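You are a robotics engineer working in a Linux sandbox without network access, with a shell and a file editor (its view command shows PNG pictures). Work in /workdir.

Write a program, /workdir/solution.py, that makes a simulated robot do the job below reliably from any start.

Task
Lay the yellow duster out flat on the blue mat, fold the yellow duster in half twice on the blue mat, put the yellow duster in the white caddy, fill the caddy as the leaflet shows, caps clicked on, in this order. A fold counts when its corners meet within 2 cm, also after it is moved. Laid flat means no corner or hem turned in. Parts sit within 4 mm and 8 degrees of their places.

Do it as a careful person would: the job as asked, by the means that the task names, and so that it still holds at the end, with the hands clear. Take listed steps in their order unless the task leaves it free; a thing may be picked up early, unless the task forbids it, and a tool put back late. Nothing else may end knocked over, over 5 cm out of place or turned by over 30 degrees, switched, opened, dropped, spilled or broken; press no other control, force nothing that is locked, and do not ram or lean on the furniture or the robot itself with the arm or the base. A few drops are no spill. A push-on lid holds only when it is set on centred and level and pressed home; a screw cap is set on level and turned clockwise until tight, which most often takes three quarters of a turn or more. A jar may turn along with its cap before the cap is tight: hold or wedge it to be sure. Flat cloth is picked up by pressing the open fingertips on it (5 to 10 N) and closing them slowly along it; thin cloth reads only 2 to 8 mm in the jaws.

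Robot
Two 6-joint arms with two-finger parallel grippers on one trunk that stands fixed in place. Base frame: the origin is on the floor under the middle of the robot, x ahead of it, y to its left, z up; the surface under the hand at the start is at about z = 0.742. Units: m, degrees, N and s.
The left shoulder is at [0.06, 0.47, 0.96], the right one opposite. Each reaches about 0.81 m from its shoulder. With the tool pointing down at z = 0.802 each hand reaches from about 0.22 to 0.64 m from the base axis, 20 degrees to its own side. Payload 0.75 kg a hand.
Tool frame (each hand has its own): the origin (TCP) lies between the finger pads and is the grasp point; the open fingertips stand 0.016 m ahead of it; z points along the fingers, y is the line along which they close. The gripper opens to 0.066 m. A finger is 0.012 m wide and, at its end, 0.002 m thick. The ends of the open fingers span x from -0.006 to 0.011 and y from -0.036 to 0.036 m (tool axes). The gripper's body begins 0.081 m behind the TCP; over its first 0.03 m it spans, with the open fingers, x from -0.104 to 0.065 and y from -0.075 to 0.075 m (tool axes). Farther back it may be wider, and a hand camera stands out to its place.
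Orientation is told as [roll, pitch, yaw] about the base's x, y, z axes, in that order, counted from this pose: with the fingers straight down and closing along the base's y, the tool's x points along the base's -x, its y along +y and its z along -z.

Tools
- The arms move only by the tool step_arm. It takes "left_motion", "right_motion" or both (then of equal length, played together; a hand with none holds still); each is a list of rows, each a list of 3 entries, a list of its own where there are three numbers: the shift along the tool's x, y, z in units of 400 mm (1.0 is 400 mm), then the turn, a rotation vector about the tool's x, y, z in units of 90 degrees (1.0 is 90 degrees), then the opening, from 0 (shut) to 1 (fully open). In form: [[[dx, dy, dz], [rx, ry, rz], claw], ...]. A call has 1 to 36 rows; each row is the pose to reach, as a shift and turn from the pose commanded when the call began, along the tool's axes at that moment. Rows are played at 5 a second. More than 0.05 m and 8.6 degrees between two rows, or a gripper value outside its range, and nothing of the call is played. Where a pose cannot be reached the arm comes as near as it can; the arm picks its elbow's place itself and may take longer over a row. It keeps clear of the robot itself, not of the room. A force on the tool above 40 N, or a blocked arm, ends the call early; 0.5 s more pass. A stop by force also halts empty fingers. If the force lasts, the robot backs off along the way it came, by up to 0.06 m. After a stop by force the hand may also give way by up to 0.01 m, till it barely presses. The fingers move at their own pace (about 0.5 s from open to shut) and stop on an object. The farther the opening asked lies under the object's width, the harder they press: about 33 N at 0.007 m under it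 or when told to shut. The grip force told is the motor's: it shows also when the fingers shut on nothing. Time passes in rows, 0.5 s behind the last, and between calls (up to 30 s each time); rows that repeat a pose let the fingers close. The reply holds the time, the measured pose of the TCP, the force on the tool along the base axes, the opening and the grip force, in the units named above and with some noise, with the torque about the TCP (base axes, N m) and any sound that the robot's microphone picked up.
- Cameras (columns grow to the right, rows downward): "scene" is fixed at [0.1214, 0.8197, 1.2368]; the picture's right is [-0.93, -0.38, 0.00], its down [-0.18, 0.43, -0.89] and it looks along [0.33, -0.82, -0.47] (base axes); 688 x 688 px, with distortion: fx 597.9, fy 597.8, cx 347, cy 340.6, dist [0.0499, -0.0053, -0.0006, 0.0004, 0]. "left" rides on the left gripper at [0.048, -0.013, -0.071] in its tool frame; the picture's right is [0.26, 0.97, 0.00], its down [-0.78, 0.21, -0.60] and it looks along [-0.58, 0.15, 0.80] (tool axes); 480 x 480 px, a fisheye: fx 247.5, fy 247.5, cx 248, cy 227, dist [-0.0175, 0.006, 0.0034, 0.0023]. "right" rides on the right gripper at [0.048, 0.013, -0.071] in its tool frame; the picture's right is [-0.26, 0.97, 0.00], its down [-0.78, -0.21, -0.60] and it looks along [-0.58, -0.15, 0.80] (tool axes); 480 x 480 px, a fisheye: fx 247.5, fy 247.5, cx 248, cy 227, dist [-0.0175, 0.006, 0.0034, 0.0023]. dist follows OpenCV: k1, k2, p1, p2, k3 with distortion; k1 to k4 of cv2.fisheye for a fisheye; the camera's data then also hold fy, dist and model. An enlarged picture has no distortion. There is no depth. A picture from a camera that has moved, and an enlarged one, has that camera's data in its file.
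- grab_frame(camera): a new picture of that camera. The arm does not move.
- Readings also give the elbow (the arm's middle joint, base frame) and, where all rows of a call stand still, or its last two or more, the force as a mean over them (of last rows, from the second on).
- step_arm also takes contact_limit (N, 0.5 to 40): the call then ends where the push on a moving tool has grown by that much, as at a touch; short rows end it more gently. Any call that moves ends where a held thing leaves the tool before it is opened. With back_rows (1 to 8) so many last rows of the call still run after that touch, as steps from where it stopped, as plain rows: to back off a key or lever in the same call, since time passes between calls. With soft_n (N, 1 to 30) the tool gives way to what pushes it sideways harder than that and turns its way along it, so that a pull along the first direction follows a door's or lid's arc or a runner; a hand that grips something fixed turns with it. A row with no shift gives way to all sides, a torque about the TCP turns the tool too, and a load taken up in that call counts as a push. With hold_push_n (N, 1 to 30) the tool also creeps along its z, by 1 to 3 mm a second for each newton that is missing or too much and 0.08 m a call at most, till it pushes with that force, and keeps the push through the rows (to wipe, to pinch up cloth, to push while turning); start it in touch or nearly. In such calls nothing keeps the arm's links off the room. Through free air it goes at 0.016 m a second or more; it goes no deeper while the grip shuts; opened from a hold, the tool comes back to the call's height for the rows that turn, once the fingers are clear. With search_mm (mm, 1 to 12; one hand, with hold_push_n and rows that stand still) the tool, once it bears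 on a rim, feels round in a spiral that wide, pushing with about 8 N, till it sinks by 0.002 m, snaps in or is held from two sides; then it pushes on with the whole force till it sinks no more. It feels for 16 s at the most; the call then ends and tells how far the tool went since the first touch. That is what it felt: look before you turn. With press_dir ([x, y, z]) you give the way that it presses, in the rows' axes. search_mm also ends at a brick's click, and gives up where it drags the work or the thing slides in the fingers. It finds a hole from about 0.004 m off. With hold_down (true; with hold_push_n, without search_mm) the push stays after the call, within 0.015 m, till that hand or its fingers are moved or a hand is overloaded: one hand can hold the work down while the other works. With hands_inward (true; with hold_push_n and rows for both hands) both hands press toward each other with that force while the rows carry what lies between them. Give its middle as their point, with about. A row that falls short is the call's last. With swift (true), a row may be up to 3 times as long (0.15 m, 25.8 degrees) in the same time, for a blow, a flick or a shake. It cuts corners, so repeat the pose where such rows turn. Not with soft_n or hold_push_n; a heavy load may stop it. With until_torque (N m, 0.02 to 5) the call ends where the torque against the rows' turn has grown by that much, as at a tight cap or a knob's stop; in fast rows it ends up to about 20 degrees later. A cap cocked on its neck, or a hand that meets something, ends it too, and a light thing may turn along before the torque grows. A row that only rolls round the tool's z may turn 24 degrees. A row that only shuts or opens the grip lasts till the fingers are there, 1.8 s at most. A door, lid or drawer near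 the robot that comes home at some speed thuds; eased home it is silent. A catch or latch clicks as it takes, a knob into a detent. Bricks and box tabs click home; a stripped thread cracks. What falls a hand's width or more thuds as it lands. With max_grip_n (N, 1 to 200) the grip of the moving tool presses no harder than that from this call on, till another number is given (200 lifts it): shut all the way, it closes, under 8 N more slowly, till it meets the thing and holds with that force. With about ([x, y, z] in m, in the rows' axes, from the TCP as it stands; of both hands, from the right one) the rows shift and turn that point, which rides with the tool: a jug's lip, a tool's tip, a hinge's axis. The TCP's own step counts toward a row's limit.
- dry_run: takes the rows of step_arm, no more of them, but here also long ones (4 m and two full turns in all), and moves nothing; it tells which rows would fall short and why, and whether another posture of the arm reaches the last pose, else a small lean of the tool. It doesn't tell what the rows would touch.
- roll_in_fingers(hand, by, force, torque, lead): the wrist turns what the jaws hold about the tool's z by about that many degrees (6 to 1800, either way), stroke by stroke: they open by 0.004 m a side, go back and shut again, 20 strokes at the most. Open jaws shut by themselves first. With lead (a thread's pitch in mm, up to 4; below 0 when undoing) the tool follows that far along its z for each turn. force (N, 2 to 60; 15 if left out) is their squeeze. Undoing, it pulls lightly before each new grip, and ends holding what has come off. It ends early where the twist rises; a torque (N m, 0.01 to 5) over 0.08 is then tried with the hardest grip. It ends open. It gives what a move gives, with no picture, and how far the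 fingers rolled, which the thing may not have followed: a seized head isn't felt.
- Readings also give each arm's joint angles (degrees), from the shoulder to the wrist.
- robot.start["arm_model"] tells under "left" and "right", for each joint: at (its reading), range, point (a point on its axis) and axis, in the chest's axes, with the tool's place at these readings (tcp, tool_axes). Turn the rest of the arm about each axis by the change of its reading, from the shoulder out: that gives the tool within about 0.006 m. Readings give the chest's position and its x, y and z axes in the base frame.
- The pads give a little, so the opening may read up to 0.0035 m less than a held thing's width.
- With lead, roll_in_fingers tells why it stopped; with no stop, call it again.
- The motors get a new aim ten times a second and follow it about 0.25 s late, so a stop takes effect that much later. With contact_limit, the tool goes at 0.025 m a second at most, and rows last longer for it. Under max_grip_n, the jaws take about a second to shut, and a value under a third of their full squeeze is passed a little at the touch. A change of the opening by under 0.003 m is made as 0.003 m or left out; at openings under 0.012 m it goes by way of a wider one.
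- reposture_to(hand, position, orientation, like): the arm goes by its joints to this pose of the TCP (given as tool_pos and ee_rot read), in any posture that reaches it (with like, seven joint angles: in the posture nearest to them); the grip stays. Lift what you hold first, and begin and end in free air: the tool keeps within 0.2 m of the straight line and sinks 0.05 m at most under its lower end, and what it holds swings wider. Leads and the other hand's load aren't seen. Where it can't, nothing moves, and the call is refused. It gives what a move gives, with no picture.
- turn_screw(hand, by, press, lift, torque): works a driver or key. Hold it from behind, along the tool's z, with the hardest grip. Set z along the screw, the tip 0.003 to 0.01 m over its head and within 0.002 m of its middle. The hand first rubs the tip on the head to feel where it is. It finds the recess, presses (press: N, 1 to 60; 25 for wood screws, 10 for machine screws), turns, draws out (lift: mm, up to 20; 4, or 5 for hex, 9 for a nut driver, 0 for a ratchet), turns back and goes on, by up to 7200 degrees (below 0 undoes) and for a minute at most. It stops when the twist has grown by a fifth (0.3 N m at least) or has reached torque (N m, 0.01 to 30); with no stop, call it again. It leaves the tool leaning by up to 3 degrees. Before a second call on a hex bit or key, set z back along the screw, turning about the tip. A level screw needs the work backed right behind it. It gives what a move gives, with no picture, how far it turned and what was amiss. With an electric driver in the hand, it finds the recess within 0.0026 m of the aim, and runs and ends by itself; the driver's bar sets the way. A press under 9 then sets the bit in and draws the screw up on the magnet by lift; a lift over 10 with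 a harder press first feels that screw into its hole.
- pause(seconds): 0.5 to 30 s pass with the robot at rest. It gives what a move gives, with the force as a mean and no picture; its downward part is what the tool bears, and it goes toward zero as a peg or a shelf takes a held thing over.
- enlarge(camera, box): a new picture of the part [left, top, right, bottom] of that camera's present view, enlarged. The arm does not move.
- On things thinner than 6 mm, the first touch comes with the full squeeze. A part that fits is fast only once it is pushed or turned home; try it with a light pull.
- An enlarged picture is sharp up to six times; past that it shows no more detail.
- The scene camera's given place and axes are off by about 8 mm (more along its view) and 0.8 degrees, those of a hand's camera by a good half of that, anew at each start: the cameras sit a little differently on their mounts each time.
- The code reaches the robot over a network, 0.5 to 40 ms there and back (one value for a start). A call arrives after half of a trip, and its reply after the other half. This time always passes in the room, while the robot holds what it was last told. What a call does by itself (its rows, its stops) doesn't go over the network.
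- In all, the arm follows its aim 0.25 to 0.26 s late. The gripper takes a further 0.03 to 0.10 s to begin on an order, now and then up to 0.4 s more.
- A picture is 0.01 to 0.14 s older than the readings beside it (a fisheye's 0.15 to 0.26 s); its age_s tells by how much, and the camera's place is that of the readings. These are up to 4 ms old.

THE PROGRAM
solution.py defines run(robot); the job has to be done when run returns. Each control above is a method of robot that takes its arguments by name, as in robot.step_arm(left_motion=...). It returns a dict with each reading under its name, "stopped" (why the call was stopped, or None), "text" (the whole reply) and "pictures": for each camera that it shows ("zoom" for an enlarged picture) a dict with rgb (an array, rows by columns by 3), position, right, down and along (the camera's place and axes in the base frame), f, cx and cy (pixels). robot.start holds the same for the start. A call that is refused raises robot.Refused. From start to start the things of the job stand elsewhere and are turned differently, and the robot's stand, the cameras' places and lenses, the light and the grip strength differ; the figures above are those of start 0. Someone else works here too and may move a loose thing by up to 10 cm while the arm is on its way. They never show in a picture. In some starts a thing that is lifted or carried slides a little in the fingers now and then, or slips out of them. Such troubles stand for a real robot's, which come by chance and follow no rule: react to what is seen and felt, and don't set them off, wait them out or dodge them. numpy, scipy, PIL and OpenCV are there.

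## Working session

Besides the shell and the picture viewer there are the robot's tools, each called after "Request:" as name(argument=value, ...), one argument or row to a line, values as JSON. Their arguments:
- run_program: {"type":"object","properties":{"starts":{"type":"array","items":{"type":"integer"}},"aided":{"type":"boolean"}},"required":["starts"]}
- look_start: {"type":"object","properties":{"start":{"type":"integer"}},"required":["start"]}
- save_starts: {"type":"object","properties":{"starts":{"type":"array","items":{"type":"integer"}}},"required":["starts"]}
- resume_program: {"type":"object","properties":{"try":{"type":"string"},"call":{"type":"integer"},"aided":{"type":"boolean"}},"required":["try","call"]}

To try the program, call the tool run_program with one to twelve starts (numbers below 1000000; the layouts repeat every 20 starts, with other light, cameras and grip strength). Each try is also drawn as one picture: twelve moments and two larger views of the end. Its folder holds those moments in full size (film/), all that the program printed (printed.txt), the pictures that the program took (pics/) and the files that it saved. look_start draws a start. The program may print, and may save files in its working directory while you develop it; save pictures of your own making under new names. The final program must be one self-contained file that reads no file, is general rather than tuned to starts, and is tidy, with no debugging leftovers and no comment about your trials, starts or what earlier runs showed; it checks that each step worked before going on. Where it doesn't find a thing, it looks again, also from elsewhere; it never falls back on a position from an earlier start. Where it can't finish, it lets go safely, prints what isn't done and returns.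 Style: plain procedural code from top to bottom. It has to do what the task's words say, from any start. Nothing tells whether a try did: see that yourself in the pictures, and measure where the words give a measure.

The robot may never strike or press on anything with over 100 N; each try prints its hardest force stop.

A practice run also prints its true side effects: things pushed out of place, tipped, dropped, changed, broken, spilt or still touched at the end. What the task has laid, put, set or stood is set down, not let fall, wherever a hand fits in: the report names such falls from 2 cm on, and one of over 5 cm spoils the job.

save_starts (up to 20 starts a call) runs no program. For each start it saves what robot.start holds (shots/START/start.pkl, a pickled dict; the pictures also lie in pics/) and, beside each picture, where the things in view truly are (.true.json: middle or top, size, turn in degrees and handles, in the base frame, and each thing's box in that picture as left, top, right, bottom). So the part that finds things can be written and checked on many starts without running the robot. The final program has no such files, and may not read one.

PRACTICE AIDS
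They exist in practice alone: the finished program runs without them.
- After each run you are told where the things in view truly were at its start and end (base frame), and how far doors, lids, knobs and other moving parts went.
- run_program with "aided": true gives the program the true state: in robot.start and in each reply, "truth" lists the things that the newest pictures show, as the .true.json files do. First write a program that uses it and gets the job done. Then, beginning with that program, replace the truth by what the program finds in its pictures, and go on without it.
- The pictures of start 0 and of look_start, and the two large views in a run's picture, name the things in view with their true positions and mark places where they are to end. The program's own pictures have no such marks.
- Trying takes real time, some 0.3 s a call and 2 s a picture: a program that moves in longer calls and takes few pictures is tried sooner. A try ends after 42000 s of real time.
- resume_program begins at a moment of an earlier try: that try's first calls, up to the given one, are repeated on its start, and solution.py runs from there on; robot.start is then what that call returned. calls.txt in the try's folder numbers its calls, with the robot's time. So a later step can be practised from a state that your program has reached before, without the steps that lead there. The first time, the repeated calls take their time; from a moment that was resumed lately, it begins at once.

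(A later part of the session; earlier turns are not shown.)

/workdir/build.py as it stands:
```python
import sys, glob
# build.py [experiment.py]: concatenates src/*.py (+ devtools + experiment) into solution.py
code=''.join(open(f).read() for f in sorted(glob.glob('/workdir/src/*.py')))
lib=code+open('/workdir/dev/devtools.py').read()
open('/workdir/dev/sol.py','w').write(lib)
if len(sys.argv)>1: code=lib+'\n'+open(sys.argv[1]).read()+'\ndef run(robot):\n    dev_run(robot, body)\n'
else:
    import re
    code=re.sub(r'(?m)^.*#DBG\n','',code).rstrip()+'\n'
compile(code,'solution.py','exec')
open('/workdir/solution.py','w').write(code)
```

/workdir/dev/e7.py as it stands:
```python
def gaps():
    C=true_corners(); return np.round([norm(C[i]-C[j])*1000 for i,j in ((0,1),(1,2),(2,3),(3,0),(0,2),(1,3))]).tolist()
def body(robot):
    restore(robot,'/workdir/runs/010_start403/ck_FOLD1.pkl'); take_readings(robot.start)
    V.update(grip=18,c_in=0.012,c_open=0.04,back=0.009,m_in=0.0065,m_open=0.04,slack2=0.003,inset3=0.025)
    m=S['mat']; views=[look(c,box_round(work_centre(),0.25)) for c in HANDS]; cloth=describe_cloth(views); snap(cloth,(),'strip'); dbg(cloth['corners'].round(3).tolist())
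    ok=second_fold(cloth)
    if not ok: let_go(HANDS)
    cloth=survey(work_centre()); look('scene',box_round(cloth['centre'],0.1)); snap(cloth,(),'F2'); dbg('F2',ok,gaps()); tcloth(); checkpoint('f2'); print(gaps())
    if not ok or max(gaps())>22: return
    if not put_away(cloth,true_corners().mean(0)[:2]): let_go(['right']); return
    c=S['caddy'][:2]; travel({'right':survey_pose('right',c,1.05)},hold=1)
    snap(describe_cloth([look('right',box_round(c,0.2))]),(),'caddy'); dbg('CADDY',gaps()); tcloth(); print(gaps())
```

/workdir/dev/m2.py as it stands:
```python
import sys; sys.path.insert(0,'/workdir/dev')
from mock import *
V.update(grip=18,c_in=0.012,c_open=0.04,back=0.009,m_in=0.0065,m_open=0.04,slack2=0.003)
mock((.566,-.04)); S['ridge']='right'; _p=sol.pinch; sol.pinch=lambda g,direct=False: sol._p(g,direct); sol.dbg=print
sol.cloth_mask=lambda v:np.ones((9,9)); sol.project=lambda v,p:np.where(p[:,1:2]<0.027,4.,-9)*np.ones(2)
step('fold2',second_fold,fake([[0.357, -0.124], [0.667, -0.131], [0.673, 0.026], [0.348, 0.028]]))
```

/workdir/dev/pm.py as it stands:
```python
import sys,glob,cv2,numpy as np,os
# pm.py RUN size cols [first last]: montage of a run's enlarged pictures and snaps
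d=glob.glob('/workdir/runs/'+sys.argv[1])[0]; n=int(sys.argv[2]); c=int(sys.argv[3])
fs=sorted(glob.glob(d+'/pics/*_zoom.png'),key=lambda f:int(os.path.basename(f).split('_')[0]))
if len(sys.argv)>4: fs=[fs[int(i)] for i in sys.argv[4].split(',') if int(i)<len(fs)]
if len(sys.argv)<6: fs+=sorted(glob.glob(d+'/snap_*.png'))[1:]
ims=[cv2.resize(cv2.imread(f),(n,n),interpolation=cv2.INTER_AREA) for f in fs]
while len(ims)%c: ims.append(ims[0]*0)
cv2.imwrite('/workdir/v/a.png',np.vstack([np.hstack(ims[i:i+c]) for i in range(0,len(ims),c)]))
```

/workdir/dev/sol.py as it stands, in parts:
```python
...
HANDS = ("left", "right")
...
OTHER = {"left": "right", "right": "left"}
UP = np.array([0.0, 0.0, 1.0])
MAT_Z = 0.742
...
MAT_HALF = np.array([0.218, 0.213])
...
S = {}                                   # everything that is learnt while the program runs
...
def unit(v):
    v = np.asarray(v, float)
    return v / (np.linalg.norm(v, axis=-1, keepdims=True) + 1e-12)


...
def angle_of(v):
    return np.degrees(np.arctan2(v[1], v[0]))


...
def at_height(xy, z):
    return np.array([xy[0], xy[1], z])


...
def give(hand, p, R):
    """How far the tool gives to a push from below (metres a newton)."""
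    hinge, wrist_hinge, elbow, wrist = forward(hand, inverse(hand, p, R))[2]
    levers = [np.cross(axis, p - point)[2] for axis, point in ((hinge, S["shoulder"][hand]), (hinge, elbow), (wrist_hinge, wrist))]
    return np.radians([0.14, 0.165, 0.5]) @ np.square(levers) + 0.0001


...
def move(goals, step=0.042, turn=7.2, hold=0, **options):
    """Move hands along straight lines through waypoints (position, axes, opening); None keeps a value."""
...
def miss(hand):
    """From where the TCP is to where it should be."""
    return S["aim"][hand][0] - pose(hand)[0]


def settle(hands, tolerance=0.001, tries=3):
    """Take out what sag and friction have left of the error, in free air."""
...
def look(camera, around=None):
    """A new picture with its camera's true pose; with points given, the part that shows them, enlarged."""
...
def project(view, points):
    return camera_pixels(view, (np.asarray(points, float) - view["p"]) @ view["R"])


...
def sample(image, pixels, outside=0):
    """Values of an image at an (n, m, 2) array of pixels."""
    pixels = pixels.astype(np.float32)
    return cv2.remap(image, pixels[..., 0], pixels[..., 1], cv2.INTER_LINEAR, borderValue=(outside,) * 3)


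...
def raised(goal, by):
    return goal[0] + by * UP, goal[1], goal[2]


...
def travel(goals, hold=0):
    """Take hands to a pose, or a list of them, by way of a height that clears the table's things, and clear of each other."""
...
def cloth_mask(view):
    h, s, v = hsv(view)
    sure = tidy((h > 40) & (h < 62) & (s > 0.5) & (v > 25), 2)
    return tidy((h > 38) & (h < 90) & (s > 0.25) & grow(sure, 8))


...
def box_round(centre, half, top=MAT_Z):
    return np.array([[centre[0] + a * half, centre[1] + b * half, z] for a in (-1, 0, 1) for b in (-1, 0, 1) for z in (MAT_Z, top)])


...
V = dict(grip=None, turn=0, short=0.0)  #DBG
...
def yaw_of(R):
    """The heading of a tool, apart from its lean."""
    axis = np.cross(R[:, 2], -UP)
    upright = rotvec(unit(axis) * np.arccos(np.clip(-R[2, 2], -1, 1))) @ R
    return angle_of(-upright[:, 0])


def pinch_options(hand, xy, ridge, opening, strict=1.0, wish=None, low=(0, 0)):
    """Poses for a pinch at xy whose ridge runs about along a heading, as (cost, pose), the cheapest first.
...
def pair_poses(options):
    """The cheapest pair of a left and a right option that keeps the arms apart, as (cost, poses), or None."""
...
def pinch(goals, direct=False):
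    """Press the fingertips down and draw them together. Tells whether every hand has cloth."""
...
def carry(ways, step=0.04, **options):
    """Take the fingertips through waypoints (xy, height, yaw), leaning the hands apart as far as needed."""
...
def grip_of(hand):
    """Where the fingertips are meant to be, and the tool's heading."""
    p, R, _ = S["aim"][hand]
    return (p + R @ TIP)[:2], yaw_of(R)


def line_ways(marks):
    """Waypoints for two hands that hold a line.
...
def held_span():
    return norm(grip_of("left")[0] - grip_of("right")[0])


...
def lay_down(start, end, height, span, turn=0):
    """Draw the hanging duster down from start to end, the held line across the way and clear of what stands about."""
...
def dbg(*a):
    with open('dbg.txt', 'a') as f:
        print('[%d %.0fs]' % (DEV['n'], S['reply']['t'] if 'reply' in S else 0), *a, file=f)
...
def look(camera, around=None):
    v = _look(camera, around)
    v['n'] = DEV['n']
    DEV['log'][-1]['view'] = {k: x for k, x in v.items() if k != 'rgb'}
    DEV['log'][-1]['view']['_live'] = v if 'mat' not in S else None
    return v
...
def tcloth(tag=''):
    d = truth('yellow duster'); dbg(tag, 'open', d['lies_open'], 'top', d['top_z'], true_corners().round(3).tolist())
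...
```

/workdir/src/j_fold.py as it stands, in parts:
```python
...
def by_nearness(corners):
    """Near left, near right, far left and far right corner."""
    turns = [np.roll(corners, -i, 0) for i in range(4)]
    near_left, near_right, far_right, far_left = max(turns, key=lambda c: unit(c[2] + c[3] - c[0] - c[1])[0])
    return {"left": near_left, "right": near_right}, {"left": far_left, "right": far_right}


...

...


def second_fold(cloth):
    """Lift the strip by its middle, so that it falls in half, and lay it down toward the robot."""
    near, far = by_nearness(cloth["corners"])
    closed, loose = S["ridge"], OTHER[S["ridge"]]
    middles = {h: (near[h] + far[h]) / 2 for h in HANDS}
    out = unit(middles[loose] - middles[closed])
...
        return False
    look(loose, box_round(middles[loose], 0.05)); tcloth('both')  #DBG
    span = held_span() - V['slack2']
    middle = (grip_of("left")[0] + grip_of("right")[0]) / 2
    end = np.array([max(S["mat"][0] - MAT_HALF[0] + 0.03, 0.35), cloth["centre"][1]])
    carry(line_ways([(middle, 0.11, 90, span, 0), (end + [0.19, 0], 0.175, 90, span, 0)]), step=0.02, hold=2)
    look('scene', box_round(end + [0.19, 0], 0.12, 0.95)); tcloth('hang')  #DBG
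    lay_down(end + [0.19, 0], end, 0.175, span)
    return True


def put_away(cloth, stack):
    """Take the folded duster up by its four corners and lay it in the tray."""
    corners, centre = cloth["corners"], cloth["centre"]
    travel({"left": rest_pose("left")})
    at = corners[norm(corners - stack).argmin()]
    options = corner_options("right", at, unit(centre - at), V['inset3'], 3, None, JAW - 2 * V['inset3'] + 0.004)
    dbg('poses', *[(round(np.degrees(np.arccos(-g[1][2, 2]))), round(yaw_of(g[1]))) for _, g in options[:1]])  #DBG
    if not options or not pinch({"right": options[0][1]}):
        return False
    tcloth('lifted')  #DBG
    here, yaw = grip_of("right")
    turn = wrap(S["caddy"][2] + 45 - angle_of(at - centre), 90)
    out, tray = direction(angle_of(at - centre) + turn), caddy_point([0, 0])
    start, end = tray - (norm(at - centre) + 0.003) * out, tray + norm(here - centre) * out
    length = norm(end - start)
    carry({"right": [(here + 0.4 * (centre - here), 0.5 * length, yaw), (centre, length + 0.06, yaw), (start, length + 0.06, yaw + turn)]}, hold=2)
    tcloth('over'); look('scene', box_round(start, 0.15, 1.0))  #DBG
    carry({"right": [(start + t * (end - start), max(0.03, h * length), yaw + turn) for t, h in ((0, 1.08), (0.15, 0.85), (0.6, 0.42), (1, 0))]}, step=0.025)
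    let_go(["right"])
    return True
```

Request:
resume_program(
  try="010_start403",
  call=129,
  aided=true,
)

```text
start 403: the program ran to its end; ended at 224 s after 26 calls; force stops 0; side effects: none; picture: runs/015_start403/film.png
truly, at the start (base frame, m): yellow duster middle [0.422, 0.28, 0.762], its own corners [[0.469, 0.311, 0.741], [0.525, 0.252, 0.741], [0.406, 0.3, 0.795], [0.402, 0.372, 0.741]], 20% lying open; blue mat top [0.566, -0.04, 0.742], turned -90.0 degrees; white caddy top [0.519, -0.375, 0.745], turned -90.0 degrees; screen mist bottle middle [0.756, 0.314, 0.79], turned -126.0 degrees; swab tube middle [0.642, 0.286, 0.781], turned -137.0 degrees; lens brush middle [0.555, 0.211, 0.783], turned -132.0 degrees; air blower middle [0.572, 0.415, 0.797], turned -18.0 degrees; bottle cap middle [0.634, 0.339, 0.755], turned -23.0 degrees; tube cap middle [0.559, 0.297, 0.747], turned -67.0 degrees
truly, at the end (base frame, m): yellow duster middle [0.451, -0.057, 0.755], its own corners [[0.551, -0.014, 0.743], [0.491, -0.05, 0.744], [0.492, 0.043, 0.745], [0.538, 0.002, 0.745]], 28% lying open; blue mat top [0.566, -0.04, 0.742], turned -90.0 degrees; white caddy top [0.519, -0.375, 0.745], turned -90.0 degrees; screen mist bottle middle [0.756, 0.314, 0.79], turned -126.0 degrees; swab tube middle [0.642, 0.286, 0.781], turned -137.0 degrees; lens brush middle [0.595, 0.234, 0.75], turned -65.0 degrees; air blower middle [0.572, 0.415, 0.797], turned -18.0 degrees; bottle cap middle [0.634, 0.339, 0.755], turned -23.0 degrees; tube cap middle [0.559, 0.297, 0.747], turned -66.0 degrees
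[70.0, 93.0, 62.0, 21.0, 82.0, 70.0]
```

```bash
cd /workdir; cat runs/015_start403/dbg.txt | cut -c1-200; python3 dev/pm.py '015_*' 400 4 3,5,6,7,8,12,13,14
```

```text
[131 194s] [[0.357, -0.124], [0.667, -0.131], [0.673, 0.026], [0.348, 0.028]]
[134 202s] pinched 3.2 ('r', 7.3, 0.0028, 17.6)
[135 203s] lifted ('r', 0.0028, 17.8)
[139 208s] tent open 0.34 top 0.862 [[0.653, 0.002, 0.743], [0.362, -0.012, 0.744], [0.368, -0.005, 0.744], [0.654, -0.002, 0.744]]
[139 208s] edge [0.5109 0.016 ] [0.5108 0.027 ]
[139 208s] pose 42 -90
[142 210s] miss [ 0.0005  0.0007 -0.0001]
[143 213s] shut 0.0024 16.7
[143 213s]  open 0.3 top 0.864 [[0.653, 0.002, 0.743], [0.37, -0.007, 0.743], [0.387, 0.012, 0.743], [0.653, -0.002, 0.744]]
[145 213s] both open 0.3 top 0.864 [[0.653, 0.002, 0.743], [0.37, -0.007, 0.743], [0.387, 0.012, 0.743], [0.653, -0.002, 0.744]]
[145 213s] lean 30 1 0.019
[147 216s] hang open 0.11 top 0.939 [[0.588, -0.008, 0.743], [0.5, -0.043, 0.743], [0.581, 0.016, 0.801], [0.584, 0.022, 0.78]]
[147 216s] lean 30 1 0.021
[148 219s] laid 0.0 (0.0024, [-1.5, 0.3, 2.6]) (0.0028, [-1.1, 1.1, 1.8])
[155 224s] F2 True [70.0, 93.0, 62.0, 21.0, 82.0, 70.0]
[155 224s]  open 0.28 top 0.782 [[0.544, -0.015, 0.743], [0.484, -0.051, 0.744], [0.485, 0.042, 0.745], [0.531, 0.001, 0.745]]
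[155 224s] CHECKPOINT f2 155
[155 224s] wall 269
```

View /workdir/v/a.png

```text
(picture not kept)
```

```bash
cd /workdir; cp src/j_fold.py dev/old_tent.txt && python3 - <<'E'
s=open('src/j_fold.py').read()
a=s.index("def second_fold"); b=s.index("def put_away")
s=s[:a]+'''def hem_at(hand, near, out):
    """Where the duster ends, on the line through a point, as a hand that hovers there sees it."""
    view = look(hand, box_round(near, 0.035))
    line = near + np.arange(0.03, -0.03, -0.0005)[:, None] * out
    seen = sample(cloth_mask(view).astype(np.float32), project(view, np.c_[line, np.full(len(line), MAT_Z + 0.001)])[None])[0]
    return line[np.argmax(seen > 0.5)]


def second_fold(cloth):
    """Lift the strip by its middle, so that it falls in half, and lay it down toward the robot."""
    near, far = by_nearness(cloth["corners"])
    closed, loose = S["ridge"], OTHER[S["ridge"]]
    middles = {h: (near[h] + far[h]) / 2 for h in HANDS}
    out = unit(middles[loose] - middles[closed])
    goal = pinch_options(loose, middles[loose] - 0.02 * out, angle_of(out), V['m_open'], 20)[0][1]
    hover = raised((goal[0] - at_height(0.01 * out, 0), *goal[1:]), 0.05)
    travel({loose: hover}, hold=1)
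    edge = hem_at(loose, middles[loose], out); dbg('edge', edge, middles[loose]); tcloth()
    if V['back']:
        move({loose: raised(goal, 0.012)}, step=0.02); settle([loose], 0.002, 1)
        down = raised(goal, -2 * give(loose, *goal[:2]))
        move({loose: down}, step=0.008)
        move({loose: (down[0] - at_height(V['back'] * out, 0),)}, step=0.005); dbg('dragged', miss(loose))
        move({loose: [(S['aim'][loose][0] + 0.02 * UP,), hover]}, step=0.02, hold=1)
        edge = hem_at(loose, middles[loose], out); dbg('edge', edge); tcloth()
    found = pair_poses({closed: pinch_options(closed, middles[closed] + V['c_in'] * out, angle_of(out), V['c_open'], 20),
                        loose: [o for o in pinch_options(loose, edge - V['m_in'] * out, angle_of(out), V['m_open'], 20) if -o[1][1][2, 2] < 0.92]})
    dbg('poses', *[(round(np.degrees(np.arccos(-g[1][2, 2]))), round(yaw_of(g[1]))) for g in found[1].values()])  #DBG
    if not pinch(found[1]):
        return False
    look(loose, box_round(middles[loose], 0.05)); tcloth('both')  #DBG
    span = held_span() - V['slack2']
    middle = (grip_of("left")[0] + grip_of("right")[0]) / 2
    end = np.array([max(S["mat"][0] - MAT_HALF[0] + 0.03, 0.35), cloth["centre"][1]])
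    carry(line_ways([(middle, 0.11, 90, span, 0), (end + [0.19, 0], 0.175, 90, span, 0)]), step=0.02, hold=2)
    look('scene', box_round(end + [0.19, 0], 0.12, 0.95)); tcloth('hang')  #DBG
    lay_down(end + [0.19, 0], end, 0.175, span)
    return True


'''+s[b:]
open('src/j_fold.py','w').write(s)
for f in ('dev/e7.py','dev/m2.py'):
    s=open(f).read()
    s=s.replace("c_open=0.045,tent=[0.105],m_in=0.028,m_open=0.05,hover=0.007","c_open=0.04,back=0.009,m_in=0.0065,m_open=0.04")
    open(f,'w').write(s)
E
python3 build.py dev/e7.py; python3 dev/m2.py
```

```text
edge [0.5105 0.027 ] [0.5105 0.027 ]
dragged [ 0.0001 -0.      0.0001]
edge [0.5105 0.027 ]
poses (24, -89) (27, 91)
pinched 0.9 ('l', 0.0, 0.002, 30) ('r', 0.0, 0.002, 30)
lifted ('l', 0.002, 30) ('r', 0.002, 30)
lean 30 1 0.024
lean 30 1 0.042
laid 0.0 (0.002, [0.1, -0.1, 0.0]) (0.002, [0.1, 0.1, 0.0])
fold2 True t 21.1 gap 0.018
```

Request:
resume_program(
  try="010_start403",
  call=129,
  aided=true,
)

```text
start 403: the program ran to its end; ended at 223 s after 25 calls; force stops 0; side effects: none; picture: runs/016_start403/film.png
truly, at the start (base frame, m): yellow duster middle [0.422, 0.28, 0.762], its own corners [[0.469, 0.311, 0.741], [0.525, 0.252, 0.741], [0.406, 0.3, 0.795], [0.402, 0.372, 0.741]], 20% lying open; blue mat top [0.566, -0.04, 0.742], turned -90.0 degrees; white caddy top [0.519, -0.375, 0.745], turned -90.0 degrees; screen mist bottle middle [0.756, 0.314, 0.79], turned -126.0 degrees; swab tube middle [0.642, 0.286, 0.781], turned -137.0 degrees; lens brush middle [0.555, 0.211, 0.783], turned -132.0 degrees; air blower middle [0.572, 0.415, 0.797], turned -18.0 degrees; bottle cap middle [0.634, 0.339, 0.755], turned -23.0 degrees; tube cap middle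 [0.559, 0.297, 0.747], turned -67.0 degrees
truly, at the end (base frame, m): yellow duster middle [0.453, -0.067, 0.751], its own corners [[0.547, -0.017, 0.743], [0.495, -0.089, 0.743], [0.508, 0.027, 0.747], [0.514, 0.025, 0.748]], 29% lying open; blue mat top [0.566, -0.04, 0.742], turned -90.0 degrees; white caddy top [0.519, -0.375, 0.745], turned -90.0 degrees; screen mist bottle middle [0.756, 0.314, 0.79], turned -126.0 degrees; swab tube middle [0.642, 0.286, 0.781], turned -137.0 degrees; lens brush middle [0.595, 0.234, 0.75], turned -65.0 degrees; air blower middle [0.572, 0.415, 0.797], turned -18.0 degrees; bottle cap middle [0.634, 0.339, 0.755], turned -23.0 degrees; tube cap middle [0.559, 0.297, 0.747], turned -66.0 degrees
[89.0, 117.0, 6.0, 54.0, 59.0, 116.0]
```

```bash
cd /workdir; cat runs/016_start403/dbg.txt | cut -c1-200; python3 dev/pm.py '016_*' 400 4 3,4,5,6,10,11,12
```

```text
[131 194s] [[0.357, -0.124], [0.667, -0.131], [0.673, 0.026], [0.348, 0.028]]
[133 197s] edge [0.5107 0.036 ] [0.5108 0.027 ]
[133 197s]  open 0.5 top 0.763 [[0.659, 0.025, 0.743], [0.343, 0.019, 0.745], [0.351, 0.03, 0.744], [0.669, 0.025, 0.748]]
[136 201s] dragged [-0.0046 -0.0019 -0.005 ]
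[138 203s] edge [0.5108 0.0285]
[138 203s]  open 0.51 top 0.763 [[0.659, 0.024, 0.743], [0.343, 0.019, 0.744], [0.357, 0.033, 0.743], [0.668, 0.025, 0.748]]
[138 203s] poses (24, -90) (27, 90)
[142 211s] pinched 3.1 ('l', 5.5, 0.0024, 17.5) ('r', 5.0, 0.0024, 17.5)
[143 212s] lifted ('l', 0.0024, 17.2) ('r', 0.0024, 17.7)
[144 212s] both open 0.48 top 0.782 [[0.657, 0.021, 0.743], [0.348, 0.012, 0.744], [0.374, 0.027, 0.744], [0.648, 0.024, 0.748]]
[144 212s] lean 30 1 0.026
[146 215s] hang open 0.12 top 0.936 [[0.587, -0.021, 0.743], [0.488, -0.089, 0.743], [0.543, 0.033, 0.783], [0.585, 0.031, 0.79]]
[146 215s] lean 30 1 0.044
[147 218s] laid 0.0 (0.0024, [0.6, 1.4, 1.9]) (0.0024, [-0.3, 1.5, 1.2])
[154 223s] F2 True [89.0, 117.0, 6.0, 54.0, 59.0, 116.0]
[154 223s]  open 0.29 top 0.771 [[0.54, -0.018, 0.743], [0.488, -0.09, 0.743], [0.501, 0.026, 0.747], [0.507, 0.024, 0.748]]
[154 223s] CHECKPOINT f2 154
[154 223s] wall 195
```

View /workdir/v/a.png

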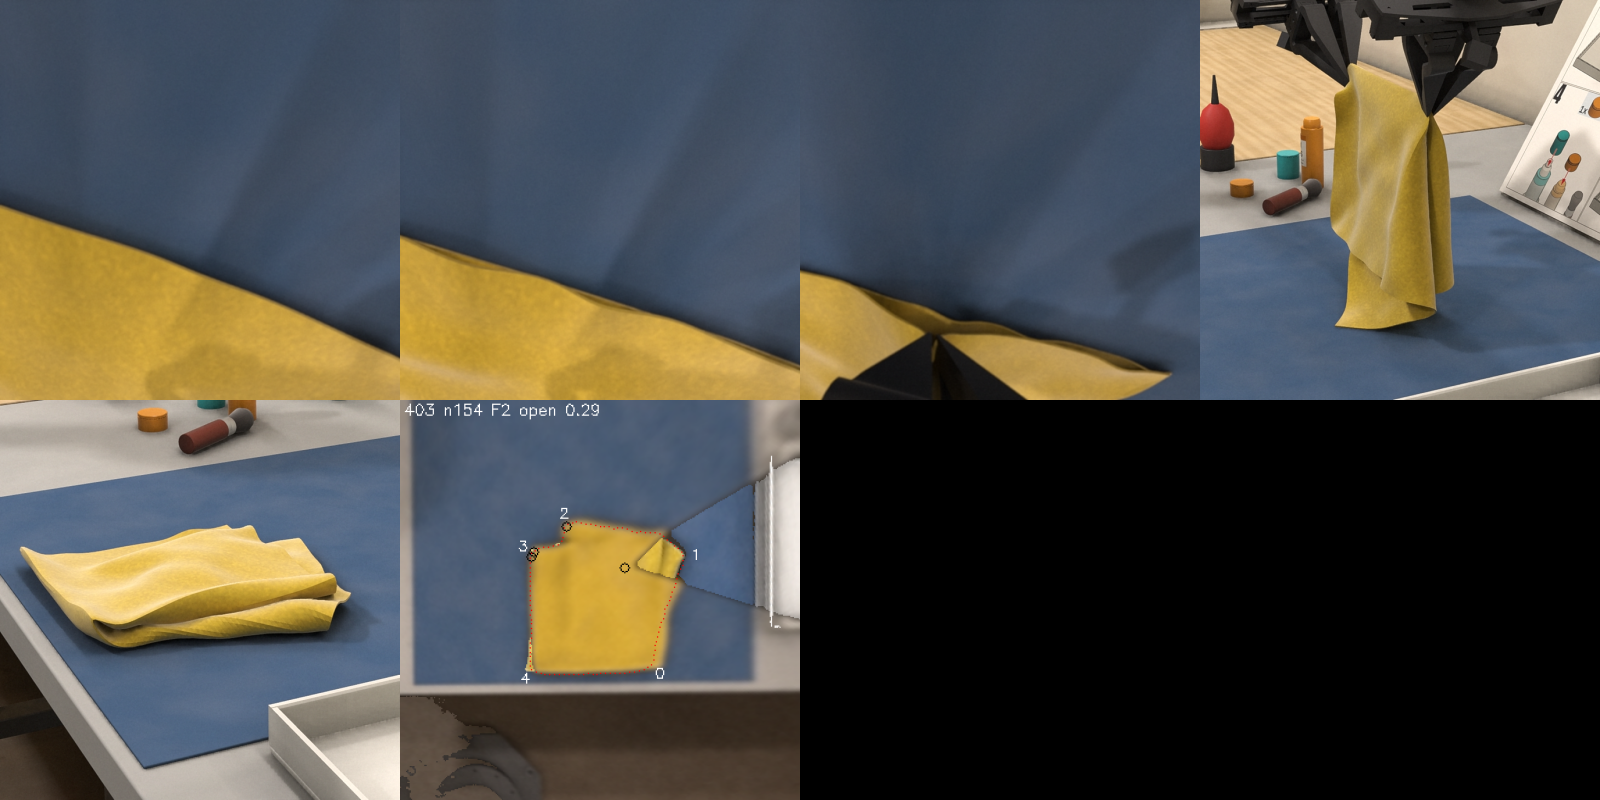

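```bash
cd /workdir && wc -l src/*.py dev/*.py && ls runs | tail -30
```

```text
    30 src/a_head.py
   145 src/b_kin.py
   196 src/c_motion.py
   132 src/d_camera.py
   149 src/e_calib.py
    67 src/f_clear.py
   126 src/g_clothsee.py
   210 src/h_clothdo.py
    41 src/i_unfold.py
    99 src/j_fold.py
    18 dev/an1.py
    34 dev/an2.py
    22 dev/an3.py
    19 dev/an4.py
    71 dev/an5.py
    71 dev/an6.py
    11 dev/an7.py
    17 dev/an8.py
    16 dev/an9.py
    60 dev/cam0.py
    98 dev/devtools.py
    36 dev/e2.py
    29 dev/e3.py
    21 dev/e4.py
    50 dev/e5.py
    52 dev/e6.py
    13 dev/e7.py
    42 dev/kin0.py
    75 dev/lib0.py
    11 dev/m1.py
     6 dev/m2.py
    37 dev/mock.py
     9 dev/pm.py
  1293 dev/sol.py
    11 dev/t1.py
    24 dev/t2.py
    13 dev/t3.py
    26 dev/t4.py
    33 dev/t5.py
    15 dev/t6.py
    15 dev/t7.py
    10 dev/t8.py
     8 dev/t9.py
  3461 total
009_start0
009_start101
009_start1013
009_start1103
009_start204
009_start309
009_start402
009_start507
009_start606
009_start708
009_start810
009_start911
010_start101
010_start1019
010_start1115
010_start212
010_start300
010_start4
010_start403
010_start505
010_start606
010_start707
010_start814
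010_start917
011_start403
012_start403
013_start403
014_start403
015_start403
016_start403
```

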